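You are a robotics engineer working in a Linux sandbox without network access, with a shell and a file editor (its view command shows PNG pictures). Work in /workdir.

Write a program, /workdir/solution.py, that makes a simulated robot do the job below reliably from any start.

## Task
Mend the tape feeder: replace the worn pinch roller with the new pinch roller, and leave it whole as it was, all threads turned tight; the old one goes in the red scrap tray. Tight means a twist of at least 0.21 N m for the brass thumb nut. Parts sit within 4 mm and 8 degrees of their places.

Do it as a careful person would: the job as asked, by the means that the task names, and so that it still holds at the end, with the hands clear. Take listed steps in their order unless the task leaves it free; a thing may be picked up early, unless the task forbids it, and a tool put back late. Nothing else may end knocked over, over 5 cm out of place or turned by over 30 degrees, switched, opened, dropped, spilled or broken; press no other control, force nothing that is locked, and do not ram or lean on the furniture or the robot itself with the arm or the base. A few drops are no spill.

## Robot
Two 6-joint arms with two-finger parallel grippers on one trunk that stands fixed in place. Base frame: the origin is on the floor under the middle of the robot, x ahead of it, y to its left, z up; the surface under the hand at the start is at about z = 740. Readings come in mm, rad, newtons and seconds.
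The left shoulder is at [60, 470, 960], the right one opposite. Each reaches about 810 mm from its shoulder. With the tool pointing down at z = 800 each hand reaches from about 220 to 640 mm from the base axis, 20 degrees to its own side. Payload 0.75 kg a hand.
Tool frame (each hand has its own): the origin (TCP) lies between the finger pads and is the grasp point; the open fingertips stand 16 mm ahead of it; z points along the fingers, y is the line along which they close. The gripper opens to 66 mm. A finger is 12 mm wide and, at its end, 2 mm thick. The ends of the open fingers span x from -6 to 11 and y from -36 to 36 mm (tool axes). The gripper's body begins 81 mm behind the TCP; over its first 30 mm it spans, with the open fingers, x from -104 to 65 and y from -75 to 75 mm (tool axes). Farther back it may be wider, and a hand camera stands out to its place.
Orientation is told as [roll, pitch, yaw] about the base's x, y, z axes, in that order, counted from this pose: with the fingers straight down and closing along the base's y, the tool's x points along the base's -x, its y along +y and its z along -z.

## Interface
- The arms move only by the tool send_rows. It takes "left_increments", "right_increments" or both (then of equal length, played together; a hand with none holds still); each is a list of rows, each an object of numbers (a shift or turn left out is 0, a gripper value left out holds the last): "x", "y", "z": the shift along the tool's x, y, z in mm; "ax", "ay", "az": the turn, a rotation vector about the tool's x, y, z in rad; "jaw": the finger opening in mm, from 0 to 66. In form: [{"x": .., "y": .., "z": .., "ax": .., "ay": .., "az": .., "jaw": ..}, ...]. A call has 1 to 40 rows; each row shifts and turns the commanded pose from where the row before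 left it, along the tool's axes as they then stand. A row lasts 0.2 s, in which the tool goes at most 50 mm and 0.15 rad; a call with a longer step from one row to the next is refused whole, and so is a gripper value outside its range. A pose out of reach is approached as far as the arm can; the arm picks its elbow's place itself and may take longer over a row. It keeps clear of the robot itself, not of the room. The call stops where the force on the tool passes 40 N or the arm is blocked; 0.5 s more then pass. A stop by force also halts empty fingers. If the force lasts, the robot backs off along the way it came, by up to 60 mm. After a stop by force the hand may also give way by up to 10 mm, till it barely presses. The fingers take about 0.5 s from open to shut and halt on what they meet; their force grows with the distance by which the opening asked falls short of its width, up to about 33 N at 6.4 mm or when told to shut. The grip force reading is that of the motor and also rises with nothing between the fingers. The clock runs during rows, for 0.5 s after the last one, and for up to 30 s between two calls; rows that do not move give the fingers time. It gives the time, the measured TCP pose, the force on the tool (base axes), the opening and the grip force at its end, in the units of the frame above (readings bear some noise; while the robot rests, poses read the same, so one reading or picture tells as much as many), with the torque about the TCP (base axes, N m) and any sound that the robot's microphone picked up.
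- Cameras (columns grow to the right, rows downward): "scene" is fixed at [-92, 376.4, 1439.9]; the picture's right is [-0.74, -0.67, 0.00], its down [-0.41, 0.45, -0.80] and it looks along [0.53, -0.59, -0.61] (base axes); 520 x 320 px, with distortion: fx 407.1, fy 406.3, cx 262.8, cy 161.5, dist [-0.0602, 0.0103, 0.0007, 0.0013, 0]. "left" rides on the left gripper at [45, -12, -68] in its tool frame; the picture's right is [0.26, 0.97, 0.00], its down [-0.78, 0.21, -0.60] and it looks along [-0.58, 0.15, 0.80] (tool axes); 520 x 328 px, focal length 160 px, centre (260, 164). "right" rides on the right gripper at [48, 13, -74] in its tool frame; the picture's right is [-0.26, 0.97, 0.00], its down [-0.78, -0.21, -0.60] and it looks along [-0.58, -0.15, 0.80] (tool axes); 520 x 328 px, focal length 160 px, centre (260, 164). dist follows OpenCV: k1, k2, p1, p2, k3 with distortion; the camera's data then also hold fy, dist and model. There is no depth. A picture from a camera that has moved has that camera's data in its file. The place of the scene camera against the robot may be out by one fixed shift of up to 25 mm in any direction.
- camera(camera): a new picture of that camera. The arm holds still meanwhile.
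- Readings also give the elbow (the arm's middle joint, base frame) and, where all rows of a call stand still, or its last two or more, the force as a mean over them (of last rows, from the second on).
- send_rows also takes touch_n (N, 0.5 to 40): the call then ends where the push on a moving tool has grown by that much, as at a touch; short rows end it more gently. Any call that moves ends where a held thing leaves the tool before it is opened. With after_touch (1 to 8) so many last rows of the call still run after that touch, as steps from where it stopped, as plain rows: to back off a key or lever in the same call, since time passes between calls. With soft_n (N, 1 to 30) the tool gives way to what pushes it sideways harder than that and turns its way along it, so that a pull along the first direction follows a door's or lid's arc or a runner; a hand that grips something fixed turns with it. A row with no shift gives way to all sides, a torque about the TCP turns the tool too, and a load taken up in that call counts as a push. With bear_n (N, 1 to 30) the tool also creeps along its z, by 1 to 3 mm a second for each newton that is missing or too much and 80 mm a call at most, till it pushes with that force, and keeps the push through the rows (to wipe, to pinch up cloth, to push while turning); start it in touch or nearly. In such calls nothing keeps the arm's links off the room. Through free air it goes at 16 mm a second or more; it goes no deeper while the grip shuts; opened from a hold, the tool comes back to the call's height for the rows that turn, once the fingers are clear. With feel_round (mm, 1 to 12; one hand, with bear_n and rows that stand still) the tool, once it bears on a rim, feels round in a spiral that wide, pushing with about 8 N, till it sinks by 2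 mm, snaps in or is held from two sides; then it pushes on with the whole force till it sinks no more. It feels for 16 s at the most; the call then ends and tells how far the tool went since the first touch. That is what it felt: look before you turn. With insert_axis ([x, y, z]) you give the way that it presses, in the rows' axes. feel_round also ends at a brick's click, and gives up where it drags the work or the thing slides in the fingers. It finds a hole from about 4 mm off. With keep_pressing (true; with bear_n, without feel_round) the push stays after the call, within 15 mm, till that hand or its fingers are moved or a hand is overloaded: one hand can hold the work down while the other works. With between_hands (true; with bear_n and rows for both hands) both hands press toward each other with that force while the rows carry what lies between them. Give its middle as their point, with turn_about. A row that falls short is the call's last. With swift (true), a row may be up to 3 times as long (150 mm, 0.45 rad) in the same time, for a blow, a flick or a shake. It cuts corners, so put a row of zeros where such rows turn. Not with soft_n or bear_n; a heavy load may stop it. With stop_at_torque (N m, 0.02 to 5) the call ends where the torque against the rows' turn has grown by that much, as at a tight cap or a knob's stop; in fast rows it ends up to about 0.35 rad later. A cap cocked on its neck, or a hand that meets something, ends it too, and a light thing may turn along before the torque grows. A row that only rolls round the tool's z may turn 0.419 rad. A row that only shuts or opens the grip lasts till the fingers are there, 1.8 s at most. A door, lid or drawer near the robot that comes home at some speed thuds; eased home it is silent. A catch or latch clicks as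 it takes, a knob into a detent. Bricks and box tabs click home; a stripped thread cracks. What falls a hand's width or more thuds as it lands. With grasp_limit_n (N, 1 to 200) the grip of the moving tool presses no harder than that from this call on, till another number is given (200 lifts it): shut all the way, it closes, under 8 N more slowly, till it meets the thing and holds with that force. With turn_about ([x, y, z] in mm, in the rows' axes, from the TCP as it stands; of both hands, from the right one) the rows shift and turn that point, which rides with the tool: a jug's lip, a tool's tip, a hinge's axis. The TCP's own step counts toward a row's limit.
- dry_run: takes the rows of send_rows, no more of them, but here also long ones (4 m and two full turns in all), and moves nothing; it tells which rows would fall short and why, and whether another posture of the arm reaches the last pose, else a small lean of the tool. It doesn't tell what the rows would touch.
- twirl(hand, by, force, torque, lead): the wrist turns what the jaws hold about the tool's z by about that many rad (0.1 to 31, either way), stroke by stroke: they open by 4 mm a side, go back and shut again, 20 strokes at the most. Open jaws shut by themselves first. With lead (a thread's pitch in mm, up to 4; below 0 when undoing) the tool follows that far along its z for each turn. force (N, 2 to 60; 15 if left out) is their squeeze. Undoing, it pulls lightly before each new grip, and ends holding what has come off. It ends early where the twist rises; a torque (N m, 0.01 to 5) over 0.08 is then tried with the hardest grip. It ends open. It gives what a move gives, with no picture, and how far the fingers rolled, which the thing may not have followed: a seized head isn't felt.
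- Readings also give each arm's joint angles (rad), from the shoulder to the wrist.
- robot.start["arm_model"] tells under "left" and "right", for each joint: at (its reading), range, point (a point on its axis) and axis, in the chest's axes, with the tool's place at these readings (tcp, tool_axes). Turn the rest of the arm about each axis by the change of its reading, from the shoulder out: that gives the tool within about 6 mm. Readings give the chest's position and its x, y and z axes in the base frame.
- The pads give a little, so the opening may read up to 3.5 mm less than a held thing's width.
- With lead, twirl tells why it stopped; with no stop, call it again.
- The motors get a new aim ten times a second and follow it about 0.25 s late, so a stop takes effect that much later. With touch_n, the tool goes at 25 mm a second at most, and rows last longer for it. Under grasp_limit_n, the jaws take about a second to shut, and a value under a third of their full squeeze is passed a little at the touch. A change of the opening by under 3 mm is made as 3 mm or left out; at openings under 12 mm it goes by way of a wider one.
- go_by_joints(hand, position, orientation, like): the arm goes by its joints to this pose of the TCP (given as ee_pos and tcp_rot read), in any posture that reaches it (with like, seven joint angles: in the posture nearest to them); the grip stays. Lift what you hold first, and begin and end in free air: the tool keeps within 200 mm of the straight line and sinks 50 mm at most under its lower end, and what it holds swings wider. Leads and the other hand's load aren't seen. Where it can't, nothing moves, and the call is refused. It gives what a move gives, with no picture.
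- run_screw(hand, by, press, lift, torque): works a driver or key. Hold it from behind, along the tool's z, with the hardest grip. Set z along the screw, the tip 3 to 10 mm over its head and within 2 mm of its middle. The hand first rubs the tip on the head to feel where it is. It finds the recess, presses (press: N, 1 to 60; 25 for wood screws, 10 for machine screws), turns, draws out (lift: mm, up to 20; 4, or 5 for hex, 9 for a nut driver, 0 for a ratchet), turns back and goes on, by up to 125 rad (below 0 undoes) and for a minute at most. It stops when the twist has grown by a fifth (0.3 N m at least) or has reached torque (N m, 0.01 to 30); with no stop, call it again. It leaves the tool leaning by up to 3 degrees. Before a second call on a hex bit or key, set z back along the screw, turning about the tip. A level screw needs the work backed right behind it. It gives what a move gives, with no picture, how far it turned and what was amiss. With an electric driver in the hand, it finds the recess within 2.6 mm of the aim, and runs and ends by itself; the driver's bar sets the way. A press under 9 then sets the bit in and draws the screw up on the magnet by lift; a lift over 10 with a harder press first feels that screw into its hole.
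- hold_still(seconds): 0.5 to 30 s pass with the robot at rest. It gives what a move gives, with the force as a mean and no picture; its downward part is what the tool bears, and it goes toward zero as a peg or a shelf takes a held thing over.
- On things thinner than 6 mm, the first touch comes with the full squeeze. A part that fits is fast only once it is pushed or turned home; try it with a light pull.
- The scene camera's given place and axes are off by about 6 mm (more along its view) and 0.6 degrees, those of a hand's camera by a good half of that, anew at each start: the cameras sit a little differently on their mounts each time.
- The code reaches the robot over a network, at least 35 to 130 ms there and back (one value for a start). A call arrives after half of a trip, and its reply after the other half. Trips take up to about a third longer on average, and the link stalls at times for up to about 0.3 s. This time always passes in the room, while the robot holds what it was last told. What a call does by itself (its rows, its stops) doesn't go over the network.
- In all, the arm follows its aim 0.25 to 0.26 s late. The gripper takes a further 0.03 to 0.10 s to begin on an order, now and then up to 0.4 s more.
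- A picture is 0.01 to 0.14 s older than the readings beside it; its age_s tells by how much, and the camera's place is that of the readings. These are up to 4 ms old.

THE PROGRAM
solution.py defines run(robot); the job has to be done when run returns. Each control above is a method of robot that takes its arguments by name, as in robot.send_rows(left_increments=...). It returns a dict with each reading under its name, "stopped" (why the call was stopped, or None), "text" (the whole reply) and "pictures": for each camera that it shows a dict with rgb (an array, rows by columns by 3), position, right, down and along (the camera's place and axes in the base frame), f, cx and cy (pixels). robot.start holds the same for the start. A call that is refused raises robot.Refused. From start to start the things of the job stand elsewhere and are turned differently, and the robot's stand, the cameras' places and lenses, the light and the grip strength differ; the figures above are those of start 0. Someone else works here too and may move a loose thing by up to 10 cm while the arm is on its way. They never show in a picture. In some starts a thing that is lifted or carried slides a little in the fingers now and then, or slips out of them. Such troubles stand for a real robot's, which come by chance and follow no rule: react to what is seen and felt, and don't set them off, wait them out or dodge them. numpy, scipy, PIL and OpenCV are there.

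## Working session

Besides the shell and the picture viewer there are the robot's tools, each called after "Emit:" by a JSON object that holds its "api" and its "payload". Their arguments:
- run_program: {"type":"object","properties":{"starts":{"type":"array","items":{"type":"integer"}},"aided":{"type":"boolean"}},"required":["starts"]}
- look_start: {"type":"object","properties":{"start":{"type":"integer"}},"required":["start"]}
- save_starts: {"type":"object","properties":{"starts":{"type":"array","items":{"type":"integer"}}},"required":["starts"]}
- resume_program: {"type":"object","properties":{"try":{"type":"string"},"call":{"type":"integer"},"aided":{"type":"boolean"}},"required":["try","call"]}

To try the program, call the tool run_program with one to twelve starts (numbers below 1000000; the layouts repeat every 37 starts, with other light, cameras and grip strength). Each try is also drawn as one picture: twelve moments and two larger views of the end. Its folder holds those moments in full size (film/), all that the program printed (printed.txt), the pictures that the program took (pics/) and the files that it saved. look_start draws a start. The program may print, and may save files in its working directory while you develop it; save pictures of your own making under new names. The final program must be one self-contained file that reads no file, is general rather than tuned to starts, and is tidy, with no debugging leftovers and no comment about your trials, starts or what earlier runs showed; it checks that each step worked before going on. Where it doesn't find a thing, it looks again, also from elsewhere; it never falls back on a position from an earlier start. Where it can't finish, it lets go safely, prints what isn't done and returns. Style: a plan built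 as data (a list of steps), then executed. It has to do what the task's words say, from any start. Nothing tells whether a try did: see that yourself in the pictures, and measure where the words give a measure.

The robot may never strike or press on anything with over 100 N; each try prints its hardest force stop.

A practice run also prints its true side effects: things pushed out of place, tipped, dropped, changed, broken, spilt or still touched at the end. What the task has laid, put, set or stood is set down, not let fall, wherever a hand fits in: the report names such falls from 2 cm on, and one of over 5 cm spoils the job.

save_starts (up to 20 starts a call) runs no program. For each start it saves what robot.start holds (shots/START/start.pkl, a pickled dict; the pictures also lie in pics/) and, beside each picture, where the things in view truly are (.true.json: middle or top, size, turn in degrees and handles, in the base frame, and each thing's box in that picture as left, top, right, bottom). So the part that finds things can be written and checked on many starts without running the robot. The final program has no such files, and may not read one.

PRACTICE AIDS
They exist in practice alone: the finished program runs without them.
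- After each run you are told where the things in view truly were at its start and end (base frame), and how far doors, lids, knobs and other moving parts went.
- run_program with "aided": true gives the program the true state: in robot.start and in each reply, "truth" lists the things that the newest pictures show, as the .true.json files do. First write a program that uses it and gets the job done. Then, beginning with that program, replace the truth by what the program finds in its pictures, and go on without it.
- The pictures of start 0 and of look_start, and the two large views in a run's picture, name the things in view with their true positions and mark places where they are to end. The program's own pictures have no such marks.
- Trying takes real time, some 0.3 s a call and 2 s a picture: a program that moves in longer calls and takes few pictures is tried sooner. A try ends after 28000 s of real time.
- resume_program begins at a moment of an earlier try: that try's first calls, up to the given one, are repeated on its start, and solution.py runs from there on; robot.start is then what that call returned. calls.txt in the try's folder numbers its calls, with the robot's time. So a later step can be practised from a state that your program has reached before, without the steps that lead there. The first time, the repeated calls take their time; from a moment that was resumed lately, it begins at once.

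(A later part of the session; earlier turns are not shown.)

```bash
cd /workdir/src && wc -l *.py && cat mk && cat a_geom.py d_robot.py
```

```text
  134 a_geom.py
  154 b_shapes.py
  144 c_vision.py
  260 d_robot.py
  158 e_cell.py
  198 f_find.py
  117 g_ways.py
  307 h_steps.py
  154 i_plan.py
   14 x1.py
  103 z_dev.py
 1743 total
#!/bin/bash
cd /workdir/src; cat [a-i]_*.py z_dev.py $1 > ../solution.py; python3 -c "import ast;ast.parse(open('/workdir/solution.py').read())"
"""Mends the tape feeder: swaps its pinch roller and closes it up again.

Lengths are in mm and angles in rad. Poses are 4 x 4 matrices.
"""
import contextlib
import copy
import functools

import cv2
import numpy as np
from scipy.spatial.transform import Rotation

TABLE = 740.0
HANDS = ("left", "right")


# ---------------------------------------------------------------- geometry

def turn(vector):
    return Rotation.from_rotvec(vector).as_matrix()


def rx(a):
    c, s = np.cos(a), np.sin(a)
    return np.array([[1.0, 0, 0], [0, c, -s], [0, s, c]])


def ry(a):
    c, s = np.cos(a), np.sin(a)
    return np.array([[c, 0, s], [0, 1.0, 0], [-s, 0, c]])


def rz(a):
    c, s = np.cos(a), np.sin(a)
    return np.array([[c, -s, 0], [s, c, 0], [0, 0, 1.0]])


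def frame(place=(0, 0, 0), axes=np.eye(3)):
    T = np.eye(4)
    T[:3, :3], T[:3, 3] = axes, place
    return T


def shift(x=0, y=0, z=0):
    return frame((x, y, z))


def raised(T, dz):
    return shift(z=dz) @ T


def inv(T):
    return frame(-T[:3, :3].T @ T[:3, 3], T[:3, :3].T)


def carry(T, points):
    return np.asarray(points) @ T[:3, :3].T + T[:3, 3]


def at_height(places, z):
    return np.concatenate([places, np.full((*np.shape(places)[:-1], 1), z)], -1)


def levelled(T):
    return frame(T[:3, 3], rz(bearing(T[:3, 0])))


def from_vector(v):
    return frame(v[:3], turn(v[3:]))


def to_vector(T):
    return np.r_[T[:3, 3], Rotation.from_matrix(T[:3, :3]).as_rotvec()]


def wrap(a, period=2 * np.pi):
    return (a + period / 2) % period - period / 2


def bearing(v):
    return np.arctan2(v[1], v[0])


def norm(v):
    return np.linalg.norm(v, axis=-1)


def slopes(f, x, steps):
    """Jacobian of f at x by forward differences."""
    f0 = f(x)
    return np.stack([(f(x + d) - f0) / d.sum() for d in np.eye(len(x)) * steps], -1)


# -------------------------------------------------------------- kinematics

DOWN = np.diag([-1.0, 1, -1])
SIDE = {"left": -1, "right": 1}
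SHOULDER = {h: np.array([60.0, -470.0 * s, 960.0]) for h, s in SIDE.items()}
UPPER_ARM = np.array([60.0, 0, 300.0])
FOREARM, WRIST = 300.0, 199.8


def forward(hand, q):
    s = SIDE[hand]
    swing = rz(s * q[0])
    forearm = swing @ ry(q[1] + q[2])
    axes = forearm @ rz(s * q[3]) @ ry(q[4]) @ rz(s * q[5])
    place = SHOULDER[hand] + swing @ ry(q[1]) @ UPPER_ARM + forearm[:, 2] * FOREARM + axes[:, 2] * WRIST
    return frame(place, axes)


def wrist_of(hand, T):
    return T[:3, 3] - T[:3, 2] * WRIST - SHOULDER[hand]


def inverse(hand, T, roll=0.0):
    """Joint angles for a tool pose, the last one taken nearest to roll."""
    s, w = SIDE[hand], wrist_of(hand, T)
    upper, crank = norm(UPPER_ARM), np.arctan2(UPPER_ARM[0], UPPER_ARM[2])
    bend = np.arccos(np.clip((w @ w - upper ** 2 - FOREARM ** 2) / (2 * upper * FOREARM), -1, 1))
    lift = np.arctan2(norm(w[:2]), w[2]) - np.arctan2(FOREARM * np.sin(bend), upper + FOREARM * np.cos(bend))
    M = (rz(bearing(w)) @ ry(lift + bend)).T @ T[:3, :3]
    last = s * np.arctan2(M[2, 1], -M[2, 0])
    return np.array([s * bearing(w), lift - crank, bend + crank, s * bearing(M[:, 2]),
                     np.arccos(np.clip(M[2, 2], -1, 1)), roll + wrap(last - roll)])


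def gravity_levers(q):
    """Rough share of the arm's weight that each joint bears."""
    elbow = UPPER_ARM[0] * np.cos(q[1]) + UPPER_ARM[2] * np.sin(q[1])
    wrist, tool = FOREARM * np.sin(q[1] + q[2]), 100 * np.sin(q[1] + q[2] + q[4])
    return np.array([0, 1.6 * elbow + 1.2 * wrist + 0.8 * tool, 1.2 * wrist + 0.8 * tool, 0, 0.8 * tool, 0]) / 600


# ------------------------------------------------------------------- robot

REACH = 597.0
CLEAR = TABLE + 160


class Trouble(Exception):
    """A step did not do what it should."""


class Calibration:
    """Joint offsets, sag and camera mounts of both arms, and the feeder's place, as one Kalman filter."""

    BLOCK = {"left": 0, "right": 15}
    ARM_SPREAD = [0.02, 0.025, 0.02, 0.04, 0.03, 0.04, 0.007, 0.007, 0.007, 3, 3, 5, 0.004, 0.004, 0.004]
    FEEDER = slice(30, 33)

    def __init__(self, mounts):
        self.mounts, self.x = mounts, np.zeros(33)
        self.P = np.diag(np.r_[self.ARM_SPREAD, self.ARM_SPREAD, 1, 1, 1] ** 2.0)
        for hand in HANDS:
            q = np.array([0.8, 0.5, 1.4, 0, 1.2, 0])
            self.update(lambda x: self.tool(hand, q, x)[:3, 3] - forward(hand, q)[:3, 3], np.eye(3) / 7 ** 2)

    def arm(self, hand, x=None):
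        return (self.x if x is None else x)[self.BLOCK[hand]:self.BLOCK[hand] + 15]

    def offsets(self, hand, q, x=None):
        y = self.arm(hand, x)
        return y[:6] + np.array([0, y[6], y[7], 0, y[8], 0]) * gravity_levers(q)

    def tool(self, hand, q, x=None):
        return forward(hand, q + self.offsets(hand, q, x))

    def mount(self, hand, x=None):
        y, given = self.arm(hand, x), self.mounts[hand]
        return frame(given[:3, 3] + y[9:12], turn(y[12:]) @ given[:3, :3])

    def camera(self, hand, q, x=None):
        return self.tool(hand, q, x) @ self.mount(hand, x)

    def feeder(self, x=None):
        px, py, yaw = (self.x if x is None else x)[self.FEEDER]
        return frame((px, py, TABLE), rz(yaw))

    def put_feeder(self, pose):
        self.x[self.FEEDER] = *pose[:2, 3], bearing(pose[:, 0])
        self.P[self.FEEDER], self.P[:, self.FEEDER] = 0, 0
        self.loosen_feeder(15, 0.06)

    def loosen_feeder(self, mm, rad):
        self.P[self.FEEDER, self.FEEDER] += np.diag([mm, mm, rad]) ** 2

    def predict(self, pose_of):
        """A pose that depends on the state, with its covariance."""
        T = pose_of(self.x)
        J = slopes(lambda x: to_vector(inv(T) @ pose_of(x)), self.x, 1e-5)
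        return T, J @ self.P @ J.T

    def update(self, misses, information):
        x, prior = self.x, np.linalg.inv(self.P)
        for _ in range(2):
            J = slopes(misses, x, 1e-5)
            P = np.linalg.inv(prior + J.T @ information @ J)
            x = x - P @ (J.T @ information @ misses(x) + prior @ (x - self.x))
        self.x, self.P = x, (P + P.T) / 2

    def observe(self, pose_of, seen, information, floor):
        noise = np.linalg.inv(information + 1e-6 * np.eye(6)) + np.diag(floor) ** 2
        self.update(lambda x: to_vector(inv(seen) @ pose_of(x)), np.linalg.inv(noise))


class Hand:
    """Moves one arm to true poses, making up for the play that friction leaves in its joints."""

    PLAY = np.array([[-3, -11.5, -7, -3, -5, -5], [3, 8, 5, 3, 5, 5]]) / 1000
    PLAY_BY_LOAD = np.array([[0, -31, -11, 0, 0, 0], [0, -10, -6, 0, 0, 0]]) / 1000
    LEVER = np.array([500, 500, 350, 200, 200, 70])
    SPARE = np.array([0.1, 0.035, 0.1, 0.1, 0.06, 0.15])

    def __init__(self, cell, name):
        self.cell, self.name, self.held = cell, name, None
        self.aim, self.adrift, self.extra_play = self.joints(), True, np.zeros((2, 6))
        ranges = np.delete(cell.robot.start["arm_model"][name]["range"], 2, 0)
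        self.low, self.high = ranges[:, 0] + self.SPARE, ranges[:, 1] - self.SPARE

    def reading(self, key):
        return self.cell.state[f"{self.name}_{key}"]

    def read_pose(self):
        return frame(self.reading("ee_pos"), Rotation.from_euler("xyz", self.reading("tcp_rot")).as_matrix() @ DOWN)

    def joints(self):
        return inverse(self.name, self.read_pose(), self.reading("joint angles")[6])

    def pose(self):
        return self.cell.calibration.tool(self.name, self.joints())

    def play(self, q):
        """How far the aim has to lie below and above each joint's angle before the joint turns."""
        return self.PLAY + self.PLAY_BY_LOAD * gravity_levers(q) + self.extra_play

    def joints_for(self, T):
        q = inverse(self.name, T)
        return q - self.cell.calibration.offsets(self.name, q)

    def reaches(self, T, spare=0):
        if norm(wrist_of(self.name, T)) > REACH - spare:
            return False
        q = self.joints_for(T)
        return bool(np.all((q > self.low + 0.005 * spare) & (q < self.high - 0.005 * spare)))

    def within_reach(self, T):
        """The pose T, leaning about the tool's point as far as it takes to reach it."""
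        facing = rz(bearing(T[:3, 3] - SHOULDER[self.name]))
        for lean in np.arange(0, 0.9, 0.02):
            leaning = frame(T[:3, 3], facing @ ry(-lean) @ facing.T @ T[:3, :3])
            if self.reaches(leaning, -2):
                return leaning
        raise Trouble(f"the {self.name} arm does not reach that far")

    def tool_at(self, place, yaw=0.0, lean=0.0):
        """A downward tool pose whose yaw and outward lean are counted from the arm's own direction."""
        return frame(place, rz(bearing(place - SHOULDER[self.name])) @ ry(-lean) @ rz(yaw) @ DOWN)

    def miss(self, T):
        now = self.pose()
        return np.r_[now[:3, 3] - T[:3, 3], Rotation.from_matrix(now[:3, :3] @ T[:3, :3].T).as_rotvec()]

    def rows_to(self, aim, step=35, angle=0.14):
        """Rows that take the arm's aim to these joint angles; the wrist keeps its course about the shoulder."""
        def spread(q):
            w = wrist_of(self.name, forward(self.name, q))
            return np.array([q[0], norm(w[:2]), w[2], q[3], q[1] + q[2] + q[4], q[5]])

        def pose(c):
            wrist = SHOULDER[self.name] + rz(SIDE[self.name] * c[0]) @ (c[1], 0, c[2])
            q = inverse(self.name, frame(wrist + (0, 0, WRIST)))
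            return forward(self.name, [*q[:3], c[3], c[4] - q[1] - q[2], c[5]])

        a, b, n = spread(self.aim), spread(aim), 1
        while True:
            poses = [pose(a + (b - a) * k / n) for k in range(n + 1)]
            moves = np.array([to_vector(inv(A) @ B) for A, B in zip(poses, poses[1:])])
            excess = max(norm(moves[:, :3]).max() / step, norm(moves[:, 3:]).max() / angle)
            if excess <= 1:
                self.aim = aim
                return [dict(zip(("x", "y", "z", "ax", "ay", "az"), map(float, v))) for v in moves]
            n = max(n + 1, int(n * excess))

    def anchor(self):
        """Tells the robot the aim outright, so that the rows count from a known pose again."""
        T = forward(self.name, self.aim)
        with contextlib.suppress(Trouble):
            self.cell.call("go_by_joints", hand=self.name, position=T[:3, 3].tolist(),
                           orientation=Rotation.from_matrix(T[:3, :3] @ DOWN).as_euler("xyz").tolist(),
                           like=np.insert(self.aim, 2, 0).tolist())
            self.adrift = False

    def send(self, rows, **options):
        try:
            for k in range(0, len(rows), 40):
                reply = self.cell.call("send_rows", **{f"{self.name}_increments": rows[k:k + 40]}, **options)
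                if reply["stopped"]:
                    raise Trouble(reply["stopped"].split(": ")[-1].split(";")[0])
                if "as far as the arm can" in reply["text"]:
                    raise Trouble(f"the {self.name} arm could not get there")
        except Trouble:
            self.aim, self.adrift = self.joints(), True
            raise

    def move(self, *poses, step=35, angle=0.14, jaw=None, **options):
        """Leads the tool through these poses, taking up each joint's play before it has to turn."""
        rows, last = [], self.joints()
        for T in poses:
            goal = self.joints_for(T)
            way = np.sign(goal - last) * (abs(goal - last) * self.LEVER > 0.2)
            play = np.choose(way > 0, self.play(goal))
            slack = way * np.maximum(way * (last + np.choose(way > 0, self.play(last)) - self.aim) - 0.002, 0)
            if max(abs(slack) * self.LEVER) > 1:
                rows += self.rows_to(self.aim + slack)
            rows += self.rows_to(np.where(way == 0, self.aim, goal + play), step, angle)
            last = np.where(way == 0, last, goal)
        if jaw is not None:
            rows[0]["jaw"] = float(jaw)
        self.send(rows, **options)

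    def travel(self, T, jaw=None):
        """Goes up, across above everything on the table, and down to the pose T."""
        now, poses = self.pose(), []
        if now[2, 3] < CLEAR - 10:
            poses += [self.within_reach(raised(now, dz)) for dz in np.linspace(0, CLEAR - now[2, 3], 3)[1:]]
        if self.adrift:
            self.move(*poses)
            self.anchor()
            poses = []
        poses += [self.within_reach(raised(T, dz)) for dz in np.unique(np.linspace(0, max(0, CLEAR - T[2, 3]), 3))[::-1]]
        self.move(*poses, jaw=jaw)

    def nudge(self, T, step=15):
        """A short move through free air, from which the play is learnt."""
        goal, before = self.joints_for(T), self.joints()
        self.move(T, step=step, angle=0.07)
        left = goal - self.joints()
        for j in np.flatnonzero((abs(goal - before) * self.LEVER > 0.2) & (abs(goal - before) < 0.08)):
            self.extra_play[int(goal[j] > before[j]), j] += np.clip(left[j], -0.005, 0.005) * 0.6
        self.extra_play = np.clip(self.extra_play, -0.01, 0.01)

    def settle(self, T, flat=0.8, height=1.2, tilt=0.015, tries=8):
        for _ in range(tries):
            miss = self.miss(T)
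            if norm(miss[:2]) < flat and abs(miss[2]) < height and norm(miss[3:]) < tilt:
                return
            self.nudge(T)
        if norm(self.miss(T)[:3]) > 5:
            raise Trouble(f"the {self.name} hand is held up")

    def lower(self, T, step=2.0):
        """Goes straight down to T in short steps, or till something bears the tool."""
        free = np.clip(self.reading("wrist_force")[2], 3, 10)
        gap = self.miss(T)[2]
        for dz in np.linspace(gap, 0, int(abs(gap) / step) + 2)[1:]:
            self.move(raised(T, dz), step=3)
            if self.miss(raised(T, dz))[2] / 6 + (self.reading("wrist_force")[2] - free) / 8 > 1:
                return

    def lift(self, height, step=4.0):
        """Goes straight up in short steps. Tells whether nothing held the tool back."""
        start = self.pose()
        for dz in np.linspace(0, height, int(height / step) + 2)[1:]:
            self.move(raised(start, dz), step=4)
            if -self.miss(raised(start, dz))[2] / 30 - (self.reading("wrist_force")[2] + 8) / 26 > 1:
                return False
        return True

    def withdraw(self):
        self.move(*[self.within_reach(raised(self.pose(), dz)) for dz in (15, 35)], step=10)

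    def slacken(self):
        """Rows that put the aim in the middle of the joints' play, so that friction holds the arm still."""
        return self.rows_to(self.joints() + self.play(self.joints()).mean(0))

    def roll(self, angle, jaw=None, **options):
        rows = [] if jaw is None else [*self.slacken(), {"jaw": float(jaw)}]
        count = int(np.ceil(abs(angle) / 0.41))
        self.aim = self.aim + np.r_[np.zeros(5), angle * SIDE[self.name]]
        self.send(rows + [{"az": float(angle / count)} for _ in range(count)], **options)

    def jaw(self, opening):
        self.send([*self.slacken(), {"jaw": float(opening)}])

    def look(self):
        view = View(self.cell.call("camera", camera=self.name)["pictures"][self.name])
        read = view.given @ inv(self.cell.calibration.mounts[self.name])
        view.hand, view.joints = self.name, inverse(self.name, read, self.reading("joint angles")[6])
        view.opening = self.reading("opening")
        fingers = finger_solids(view.opening) + knuckle_solids(view.opening)
        return view.without(fingers, inv(self.cell.calibration.mount(self.name)))
```

```bash
cd /workdir/src && cat h_steps.py
```

```text
# ---------------------------------------------------------------- handling

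def rest_pose(hand):
    return hand.tool_at(np.array([300, -420 * SIDE[hand.name], TABLE + 320]))


def make_way(cell, working=None):
    for hand in cell.hands.values():
        if hand is not working and norm(hand.miss(rest_pose(hand))[:3]) > 40:
            hand.travel(rest_pose(hand))


def nearest_hand(cell, pose):
    return min(cell.hands.values(), key=lambda hand: norm(pose[:3, 3] - SHOULDER[hand.name]))


def watch_feeder(cell, view):
    cell.calibration.loosen_feeder(1.0, 0.01)
    if not cell.learn_feeder(view):
        raise Trouble("the feeder is not where it was")


def look_at(cell, hand, thing, spread, needed=0.45):
    """Looks at the thing again from where the hand is."""
    view = hand.look()
    if thing.fitted is not None:
        return watch_feeder(cell, view)
    seen = cell.learn_pose(cell.past_load(view), thing, thing.pose, [spread, spread, 1.5, 0.01, 0.01, spread / 50], needed)
    if seen is None:
        thing.decoys.append(thing.pose[:2, 3])
        thing.lose(thing.pose[:3, 3])
        raise Trouble(f"the {thing.name} is not where it was")
    thing.pose = levelled(seen)


def note_on_feeder(cell, part, seen):
    """Notes a part that is seen on the feeder as fitted if it lies in its place, and else as loose."""
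    ends = np.array([(-part.extent[0], 0, 0), (part.extent[0], 0, 0)])
    local = inv(cell.calibration.feeder() @ part.seat) @ seen
    off = carry(local, ends) - ends * np.sign(local[0, 0])
    if norm(local[:2, 3]) < 4 and abs(off[:, 1]).max() < 4 and off[:, 2].max() < part.thread + 2:
        part.pose, part.fitted = None, raised(part.seat, np.clip(local[2, 3], 0, part.thread))
    else:
        part.pose, part.fitted = levelled(seen), None


def check_fitted(cell, hand, part):
    """Sees to it that the part lies in its place on the feeder."""
    view = hand.look()
    watch_feeder(cell, view)
    seen = cell.learn_pose(view, part, cell.pose_of(part), [1, 1, 2, 0.02, 0.02, 0.02], 0.4)
    if seen is None:
        part.lose(cell.pose_of(part)[:3, 3])
    else:
        note_on_feeder(cell, part, seen)
    if part.fitted is None:
        raise Trouble(f"the {part.name} is not in its place")


def grips(hand, part):
    return abs(hand.reading("opening") - part.width) < 4


def check_hold(hand):
    if not grips(hand, hand.held):
        raise Trouble(f"the {hand.held.name} is not in the fingers")


def lift_out(cell, hand, part, grip):
    """Lifts the part that the fingers have shut on, and looks how it sits in them."""
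    if not grips(hand, part):
        raise Trouble(f"the fingers missed the {part.name}")
    pose, fitted = cell.pose_of(part), part.fitted
    hand.held, part.grip, part.pose, part.fitted = part, grip, None, None
    if not hand.lift(rise_from(part, pose) + 2):
        hand.lower(pose @ inv(grip))
        hand.held, part.grip, part.pose, part.fitted = None, None, pose if fitted is None else None, fitted
        raise Trouble(f"the {part.name} does not come free")
    check_hold(hand)
    cell.learn_grip(hand.look())


def pick(cell, hand, part, T):
    grasp = inv(cell.pose_of(part)) @ T
    hand.travel(hand.within_reach(raised(T, 60)), jaw=part.opening)
    look_at(cell, hand, part, 5)
    hand.move(hand.within_reach(raised(cell.pose_of(part) @ grasp, 28)))
    look_at(cell, hand, part, 2)
    T = cell.pose_of(part) @ grasp
    hand.settle(raised(T, 5), flat=1.5, height=2)
    hand.settle(T, flat=1.2)
    grip = inv(hand.pose()) @ cell.pose_of(part)
    grip[1, 3] = 0
    hand.jaw(0)
    lift_out(cell, hand, part, max((grip @ S for S in part.turns), key=lambda G: G[1, 1]))


def let_go(hand):
    part = hand.held
    hand.held = part.grip = None
    hand.jaw(part.opening)
    hand.withdraw()


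def hover(cell, hand, goal):
    hand.travel(hand.within_reach(raised(goal @ inv(hand.held.grip), CLEAR - 10 - goal[2, 3])))
    check_hold(hand)


def set_down(cell, hand, goal):
    part = hand.held
    hand.move(hand.within_reach(raised(goal, 45) @ inv(part.grip)))
    check_hold(hand)
    cell.learn_grip(hand.look())
    T = goal @ inv(part.grip)
    hand.move(hand.within_reach(raised(T, 20)), hand.within_reach(raised(T, 6)), step=12)
    hand.lower(raised(T, -8))
    part.pose = levelled(hand.pose() @ part.grip)
    let_go(hand)
    look_at(cell, hand, part, 3)


def put_on_table(cell, hand, goals=None):
    part = hand.held
    for _ in range(4):
        goal = plan_put(cell, hand, goals or table_goals(cell, part, [hand.name], keep_middle_free=True))
        hover(cell, hand, goal)
        if is_bare(cell, hand.look(), part, goal):
            return set_down(cell, hand, goal)
        goals = None
    raise Trouble(f"there is no bare place for the {part.name}")


def put_in_tray(cell, hand):
    part = hand.held
    hover(cell, hand, plan_put(cell, hand, tray_goals(cell, part)))
    look_at(cell, hand, cell.tray, 6, 0.3)
    set_down(cell, hand, plan_put(cell, hand, tray_goals(cell, part)))
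    if not in_tray(cell, part):
        raise Trouble(f"the {part.name} is not in the tray")


def insert(cell, hand):
    """Lowers the held part into its place on the feeder; a nut, onto the start of its thread."""
    part = hand.held
    seat = inv(cell.calibration.feeder()) @ plan_put(cell, hand, [(0, cell.calibration.feeder() @ part.seat)])

    def above(height, dx=0.0, dy=0.0):
        return cell.calibration.feeder() @ shift(dx, dy, height) @ seat @ inv(part.grip)

    def look_again():
        check_hold(hand)
        view = hand.look()
        cell.learn_grip(view)
        watch_feeder(cell, view)

    hand.travel(hand.within_reach(above(part.entry + 35)))
    look_again()
    for dx, dy in ((0, 0), (0, 0), (1, 0), (-1, 0), (0, 1), (0, -1)):
        hand.settle(hand.within_reach(above(part.entry + 7)), flat=1.0, height=2)
        look_again()
        hand.settle(above(part.entry + 2.5, dx, dy), flat=0.35, height=1.2, tilt=0.008)
        hand.lower(above(part.thread - 3, dx, dy))
        if hand.miss(above(part.thread))[2] < 2:
            part.fitted = raised(part.seat, part.thread)
            let_go(hand)
            return check_fitted(cell, hand, part)
        hand.move(raised(hand.pose(), 4), step=4)
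    raise Trouble(f"the {part.name} does not go into its place")


def bring(cell, part, goals):
    """Picks the part up so that it can be put at one of the goals, and gives the hand that holds it.

    Where that takes a change of grip or hand, it is made on the table.
    """
    for _ in range(3):
        if cell.pose_of(part) is None:
            raise Trouble(f"the {part.name} is nowhere to be seen")
        hand, T, leg = plan_way(cell, part, goals)
        make_way(cell, hand)
        pick(cell, hand, part, T)
        if leg is goals:
            return hand
        put_on_table(cell, hand, leg)
    raise Trouble(f"the {part.name} cannot be brought to its place")


# ----------------------------------------------------------------- threads

LEAD = 1.0
TWIST, TWIST_PER_RAD = 0.42, 1.6


class Strokes:
    """Turns a nut by rolling the wrist or, where the tool has to lean far, by swinging it about the stud."""

    def __init__(self, cell, nut):
        self.cell, self.nut, self.hand = cell, nut, nearest_hand(cell, cell.pose_of(nut))
        self.offset, top = 0.0, nut.entry + 3 - self.height()
        for self.lean in (0, 0.03, 0.06):
            if self.hand.reaches(raised(self.pose(0), top)):
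                self.offset = -SIDE[self.hand.name] * self.hand.joints_for(self.pose(0))[5]
                self.sweep = 2.87
                return
        for self.lean in (0.36, 0.48, 0.6):
            for self.sweep in (1.0, 0.9, 0.8, 0.7, 0.6):
                if all(self.hand.reaches(raised(self.pose(a), dz)) for a in (-self.sweep, self.sweep) for dz in (0, top)):
                    return
        raise Trouble("a thumb nut is out of reach")

    def height(self):
        return self.nut.fitted[2, 3] - self.nut.seat[2, 3]

    def pose(self, roll):
        """The tool's pose on the nut; a growing roll tightens."""
        middle = self.cell.pose_of(self.nut)[:3, 3]
        if self.lean < 0.1:
            return self.hand.tool_at(middle, -roll - self.offset, self.lean) @ shift(z=-self.nut.hold[1])
        return frame(middle, rz(bearing(middle - SHOULDER[self.hand.name]) - roll)) @ self.nut.grasp(-self.lean)

    def approach(self, roll):
        hand = self.hand
        make_way(self.cell, hand)
        hand.travel(hand.within_reach(raised(self.pose(0), 50)), jaw=self.nut.opening)
        watch_feeder(self.cell, hand.look())
        hand.move(hand.within_reach(raised(self.pose(roll), 20)))
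        self.check()

    def check(self):
        """Looks at the nut. The turns that were counted stand unless the picture speaks clearly against them."""
        counted, height = self.nut.fitted, self.height()
        check_fitted(self.cell, self.hand, self.nut)
        if abs(self.height() - height) < 0.8 * LEAD:
            self.nut.fitted = counted

    def swing(self, start, end, jaw=None, **options):
        if self.lean < 0.1:
            return self.hand.roll(end - start, jaw=jaw, **options)
        if jaw is not None:
            self.hand.jaw(jaw)
        self.hand.move(*map(self.pose, np.linspace(start, end, int(abs(end - start) / 0.13) + 2)[1:]), **options)

    def turn(self, start, end, **options):
        """Turns the nut with the fingers shut on it."""
        self.swing(start, end, **options)
        if not grips(self.hand, self.nut):
            raise Trouble("the fingers missed a thumb nut")
        height = self.height() - LEAD * (end - start) / (2 * np.pi)
        self.nut.fitted = raised(self.nut.seat, np.clip(height, 0, self.nut.thread))
        return height

    def twist(self):
        """The torque with which the nut resists tightening."""
        return -self.hand.read_pose()[:3, 2] @ self.hand.reading("ft_torque") / np.cos(self.lean)

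    def tighten(self, roll):
        """Turns on from this roll in short steps. Tells whether the twist was reached within the stroke."""
        while roll < self.sweep:
            step = np.clip((TWIST - self.twist()) / TWIST_PER_RAD, 0.025, 0.15)
            self.turn(roll, roll + step)
            roll += step
            if self.twist() > TWIST:
                self.hand.send([{"az": 0.0}] * 3)
                if self.twist() > TWIST - 0.02:
                    return True
        return False


def unscrew(cell, nut):
    """Undoes the nut and lifts it off its stud. Gives the hand that holds it."""
    strokes = Strokes(cell, nut)
    hand, sweep, spare = strokes.hand, strokes.sweep, 0.0
    strokes.approach(sweep)
    for _ in range(int(2 * nut.thread * np.pi / sweep)):
        hand.settle(strokes.pose(sweep), height=1.5)
        spare += max(0, strokes.turn(sweep, -sweep, jaw=0) - nut.thread)
        if spare > 0.3 * LEAD:
            lift_out(cell, hand, nut, inv(hand.pose()) @ cell.pose_of(nut))
            return hand
        strokes.swing(-sweep, sweep, jaw=40)
        strokes.check()
    raise Trouble("a thumb nut does not come undone")


def screw_down(cell, nut):
    """Runs the nut down in long strokes, and tightens it in short steps by the twist that is felt."""
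    strokes = Strokes(cell, nut)
    hand, sweep = strokes.hand, strokes.sweep
    strokes.approach(-sweep)
    for _ in range(int(2 * nut.thread * np.pi / sweep)):
        hand.settle(raised(strokes.pose(-sweep), -0.5), height=1.2)
        fast = np.clip((strokes.height() / LEAD - 0.8) * 2 * np.pi, 0, 2 * sweep) - sweep
        strokes.turn(-sweep, fast, jaw=0, stop_at_torque=0.35)
        if strokes.tighten(fast):
            hand.jaw(nut.opening)
            hand.withdraw()
            check_fitted(cell, hand, nut)
            if strokes.height() > 1.2:
                raise Trouble("a thumb nut binds above its seat")
            nut.fitted = nut.seat
            return
        strokes.swing(sweep, -sweep, jaw=40)
        strokes.check()
    raise Trouble("a thumb nut does not get tight")
```

```bash
cd /workdir/src && cat e_cell.py i_plan.py
```

```text
# ------------------------------------------------------------------ things

class Thing:
    """Something on the table. foot is the height of its frame when it stands there."""

    def __init__(self, name, solids, foot=0.0, berth=10.0, gap=4.0):
        self.name, self.solids, self.model, self.foot, self.berth = name, solids, Model(solids, gap), foot, berth
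        self.extent = abs(np.vstack([solid.corners for solid in solids])).max(0)[:2]
        self.pose = self.fitted = self.grip = self.last_seen = None
        self.decoys = []

    def lose(self, place):
        self.pose = self.fitted = self.grip = None
        self.last_seen = place[:2]


class Part(Thing):
    """A part that the hands move. It is fitted to the feeder, loose at a pose, held with a grip, or lost.

    seat: its pose on the feeder; entry: how far above its seat it meets the feeder; hold: how far along
    it and how deep it is gripped; turns: turns that leave its shape the same; thread: how far it is screwed down.
    """

    def __init__(self, name, solids, seat, foot, width, entry, hold, turns, thread=0.0):
        super().__init__(name, solids, foot, gap=1.5)
        self.seat, self.width, self.entry, self.hold, self.thread = seat, width, entry, hold, thread
        self.turns = [frame(axes=axes) for axes in turns]
        self.opening = width + 18
        self.fitted = seat

    def grasp(self, pitch):
        """The tool's pose in the part's frame, leaning about the line along which the fingers close."""
        along, depth = self.hold
        return frame((along, 0, 0), ry(pitch) @ DOWN) @ shift(-6 * min(abs(pitch), 0.4), 0, -depth - 4 * abs(pitch))


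def make_nut(side):
    return Part("thumb nut", nut_solids(), shift(side * POST_X, 0, 103), 6.0, 27.0, 11.0, (0, 13.3),
                [rz(k * np.pi / 8) for k in range(16)], thread=6.0)


def make_bridge():
    return Part("pressure bridge", bridge_solids(), shift(z=92), 17.0, 27.5, 21.0, (-20, 8.0), [rz(0), rz(np.pi)])


def make_roller(name, paint):
    return Part(name, roller_solids(paint), shift(z=66), 17.9, 35.5, 23.0, (3, 8.0),
                [rz(end) @ rx(spin) for end in (0, np.pi) for spin in np.arange(-4, 5) * 0.12])


class Cell:
    """The robot, and what is known of the things on the table."""

    def __init__(self, robot):
        self.robot, self.state = robot, robot.start
        self.hands = {name: Hand(self, name) for name in HANDS}
        self.calibration = Calibration({name: inv(hand.read_pose()) @ View(robot.start["pictures"][name]).given
                                        for name, hand in self.hands.items()})
        self.parts = {"first nut": make_nut(-1), "second nut": make_nut(1), "bridge": make_bridge(),
                      "worn roller": make_roller("worn pinch roller", "brown"),
                      "new roller": make_roller("new pinch roller", "orange")}
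        self.parts["new roller"].fitted = None
        self.tray, self.rest = Thing("scrap tray", tray_solids(), berth=0), Thing("roller rest", rest_solids(), berth=0)
        self.leaflet = Thing("leaflet", leaflet_solids(), berth=40, gap=50)
        self.frame = Thing("tape feeder", frame_solids())
        self.bare, self.calibrated, self.surveys = None, set(), 0
        self.random = np.random.default_rng(0)

    def call(self, control, **arguments):
        try:
            reply = getattr(self.robot, control)(**arguments)
        except self.robot.Refused as refusal:
            raise Trouble(f"the robot refused: {refusal}") from None
        if "left_ee_pos" in reply:
            self.state = reply
        return reply

    def pose_of(self, thing):
        if thing is self.frame:
            return self.calibration.feeder()
        return thing.pose if thing.fitted is None else self.calibration.feeder() @ thing.fitted

    def feeder_solids(self, but=None):
        return self.frame.solids + [solid.moved(part.fitted) for part in self.parts.values()
                                    if part.fitted is not None and part is not but for solid in part.solids]

    def loose_things(self, but=None):
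        things = (self.tray, self.rest, self.leaflet, *self.parts.values())
        return [thing for thing in things if thing.pose is not None and thing is not but]

    def obstacles(self, but=None):
        """Groups of solids with their poses."""
        return [(self.feeder_solids(but), self.calibration.feeder()), (ROBOT_FRONT, np.eye(4)),
                *[(thing.solids, thing.pose) for thing in self.loose_things(but)]]

    def camera_of(self, view):
        return self.calibration.camera(view.hand, view.joints)

    def past_load(self, view):
        """The picture with the part that its hand holds blocked out."""
        part = self.hands[view.hand].held
        return view.without(part.solids, inv(self.calibration.mount(view.hand)) @ part.grip) if part else view

    def best_fit(self, view, model, guess, spread, tries, enough, reaches):
        """Fits the model from starts scattered ever more widely round the guess, till a fit is good enough."""
        best = None
        for k in range(tries):
            start = guess @ from_vector(self.random.multivariate_normal(np.zeros(6), spread) * np.sqrt(k / 4))
            found = fit_model(view, model, guess, 4 * spread, reaches, start=start)
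            best = found if best is None or found[1] > best[1] else best
            if best[1] > enough:
                break
        return best

    def learn_mount(self, view):
        def tool_seen(x):
            return inv(self.calibration.mount(view.hand, x))

        model = Model(finger_solids(view.opening), 1.0)
        guess = search_fingers(view, model, inv(self.calibration.mounts[view.hand]))
        spread = np.diag([3, 3, 3, 0.004, 0.004, 0.004]) ** 2
        T, share, information = fit_model(view, model, guess, spread, (3, 2, 2, 2), match_fingers)
        if share > 0.6:
            self.calibration.observe(tool_seen, T, information, [0.2, 0.2, 0.4, 0.002, 0.002, 0.002])
        return share > 0.6

    def learn_feeder(self, view, hint=None, needed=0.38):
        """Corrects the feeder's place and the arm's calibration by this picture, if it shows the feeder."""
        def feeder_seen(x):
            return inv(self.calibration.camera(view.hand, view.joints, x)) @ self.calibration.feeder(x)

        guess, spread = self.calibration.predict(feeder_seen)
        spread += np.diag([0.7, 0.7, 0.7, 0.005, 0.005, 0.005]) ** 2
        reaches = (10, 8, 6, 4, 3, 2, 2) if spread[:3, :3].trace() > 16 else (5, 4, 3, 2, 2)
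        model, start = Model(self.feeder_solids()), guess if hint is None else inv(self.camera_of(view)) @ hint
        T, share, information = self.best_fit(self.past_load(view), model, start, spread, 20, 0.6, reaches)
        if share > needed:
            moved = to_vector(inv(guess) @ T)[[0, 1, 5]]
            if norm(moved / np.sqrt(spread.diagonal()[[0, 1, 5]])) > 5:
                self.calibration.loosen_feeder(20, 0.2)
            self.calibration.observe(feeder_seen, T, information, [0.2, 0.2, 0.3, 0.003, 0.003, 0.002])
        return share > needed

    def learn_pose(self, view, thing, guess, spread, needed=0.45):
        """The thing's pose in the base frame as the picture shows it, or None."""
        camera = self.camera_of(view)
        T, share, _ = self.best_fit(view, thing.model, inv(camera) @ guess, np.diag(spread) ** 2.0, 24, needed + 0.25,
                                    (8, 6, 4, 3, 2, 2))
        return camera @ T if share > needed else None

    def learn_grip(self, view):
        part, tool = self.hands[view.hand].held, self.calibration.tool(view.hand, view.joints)
        seen = self.learn_pose(view, part, tool @ part.grip, [1.5, 1.5, 1.5, 0.02, 0.05, 0.02])
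        if seen is not None:
            part.grip = inv(tool) @ seen
        return seen is not None


# ---------------------------------------------------------------- surveying

# x, y to the hand's own side, lean, and yaw away from the robot's middle.
LOOKOUTS = ((300, 420, 0.1, 0), (400, 430, -0.2, 0), (400, 220, 0.15, 0.4), (330, 200, -0.2, 0), (300, 200, -0.1, 0.8))
# Distance back from the feeder, height, lean and yaw.
CLOSE_LOOKS = ((30, 175, 0, 0), (20, 175, 0, 1.4), (20, 175, 0, -1.4), (60, 160, 0.4, 0), (90, 210, -0.1, 0))


def look_around(cell):
    """Pictures of the whole table from high above it, from other places each time."""
    views, scatter = [], min(cell.surveys, 2)
    cell.surveys += 1
    for hand in cell.hands.values():
        make_way(cell, hand)
        for lookout in LOOKOUTS:
            x, y, lean, yaw = lookout + scatter * cell.random.uniform(-1, 1, 4) * (20, 25, 0.05, 0.3)
            place = np.array([x, -y * SIDE[hand.name], TABLE + 330])
            hand.travel(hand.within_reach(hand.tool_at(place, -yaw * SIDE[hand.name], lean)), jaw=66)
            views.append(hand.look())
            if hand.name not in cell.calibrated:
                cell.learn_mount(views[-1])
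    return views


def close_looks(cell, hand):
    make_way(cell, hand)
    for back, height, lean, yaw in CLOSE_LOOKS:
        way = (cell.calibration.feeder()[:3, 3] - SHOULDER[hand.name])[:2]
        place = SHOULDER[hand.name][:2] + way * min(1 - back / norm(way), 560 / norm(way))
        hand.travel(hand.within_reach(hand.tool_at(np.r_[place, TABLE + height], yaw, lean)))
        yield hand.look()


def calibrate(cell, hand):
    """Looks at the feeder in several postures, to learn where the hand and its camera truly are."""
    views, seen = [], []
    for view in close_looks(cell, hand):
        cell.learn_mount(view)
        views.append(view)
        seen.append(cell.learn_feeder(view, spot_feeder(cell, view) if sum(seen) < 2 else None))
    if sum(was_seen or cell.learn_feeder(view) for view, was_seen in zip(views, seen)) < 3:
        raise Trouble("the feeder is not where it was")
    cell.calibrated.add(hand.name)
    return views


def seek_on_feeder(cell, part):
    """Looks whether a lost part lies on the feeder, in its place or near it."""
    for view in close_looks(cell, nearest_hand(cell, cell.calibration.feeder() @ part.seat)):
        cell.calibration.loosen_feeder(1.0, 0.01)
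        for height in (part.thread / 2, part.entry - 3) if cell.learn_feeder(view) else ():
            guess = cell.calibration.feeder() @ raised(part.seat, height)
            seen = cell.learn_pose(view, part, guess, [3, 3, 3, 0.04, 0.04, 0.04], 0.6)
            if seen is not None:
                return note_on_feeder(cell, part, seen)


def survey(cell):
    """Finds out where everything is."""
    views = look_around(cell)
    find_feeder(cell, views)
    for hand in cell.hands.values():
        if hand.name not in cell.calibrated:
            views += calibrate(cell, hand)
    for part in cell.parts.values():
        lost = cell.pose_of(part) is None and part.grip is None and part.last_seen is not None
        if lost and norm(part.last_seen - cell.calibration.feeder()[:2, 3]) < 130:
            seek_on_feeder(cell, part)
    map_table(cell, views)


def free_hands(cell):
    """Sets down what the hands hold, lets go of what they only touch, and takes them out of the way."""
    for hand in sorted(cell.hands.values(), key=lambda hand: hand.pose()[2, 3]):
        if hand.held and not grips(hand, hand.held):
            hand.held.lose(hand.pose()[:3, 3])
            hand.held = None
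        if hand.held:
            put_on_table(cell, hand)
        elif hand.reading("grasp_force") > 5:
            hand.jaw(min(hand.reading("opening") + 16, 66))
    make_way(cell)


# --------------------------------------------------------------------- job

def take_stock(cell):
    for thing in (cell.tray, cell.parts["new roller"]):
        if thing.pose is None:
            raise Trouble(f"the {thing.name} is nowhere to be seen")


def take_off(cell, part):
    if part.fitted is not None and part.thread:
        put_on_table(cell, unscrew(cell, part))
    elif not lies_on_table(cell, part) and not in_tray(cell, part):
        goals = table_goals(cell, part, [nearest_hand(cell, cell.pose_of(part)).name], keep_middle_free=True)
        put_on_table(cell, bring(cell, part, goals), goals)


def scrap(cell, part):
    take_stock(cell)
    if not in_tray(cell, part):
        put_in_tray(cell, bring(cell, part, tray_goals(cell, part)))


def fit(cell, part):
    if part.fitted is None:
        insert(cell, bring(cell, part, [(0, cell.calibration.feeder() @ part.seat)]))


def fasten(cell, nut):
    fit(cell, nut)
    screw_down(cell, nut)


PLAN = [
    ("look over the table", survey),
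    ("find the scrap tray and the new roller", take_stock),
    ("take off the first thumb nut", take_off, "first nut"),
    ("take off the second thumb nut", take_off, "second nut"),
    ("take off the pressure bridge", take_off, "bridge"),
    ("put the worn roller in the scrap tray", scrap, "worn roller"),
    ("lay the new roller in the feeder", fit, "new roller"),
    ("put the pressure bridge back", fit, "bridge"),
    ("screw the first thumb nut tight", fasten, "first nut"),
    ("screw the second thumb nut tight", fasten, "second nut"),
    ("take the hands away", make_way),
]
TRIES = 6


def carry_out(cell, task, step, *names):
    """Does one step of the plan. After any trouble it frees the hands, looks at everything anew and tries again."""
    for attempt in range(TRIES):
        try:
            if attempt:
                free_hands(cell)
                survey(cell)
            step(cell, *[cell.parts[name] for name in names])
            return True
        except Trouble as trouble:
            print(f"Trying to {task}: {trouble}.")
    return False


def run(robot):
    cell = Cell(robot)
    for k, step in enumerate(PLAN):
        if not carry_out(cell, *step):
            carry_out(cell, "let go", free_hands)
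            print("Not done: " + "; ".join(task for task, *_ in PLAN[k:]) + ".")
            return
    print("The feeder is mended.")
```

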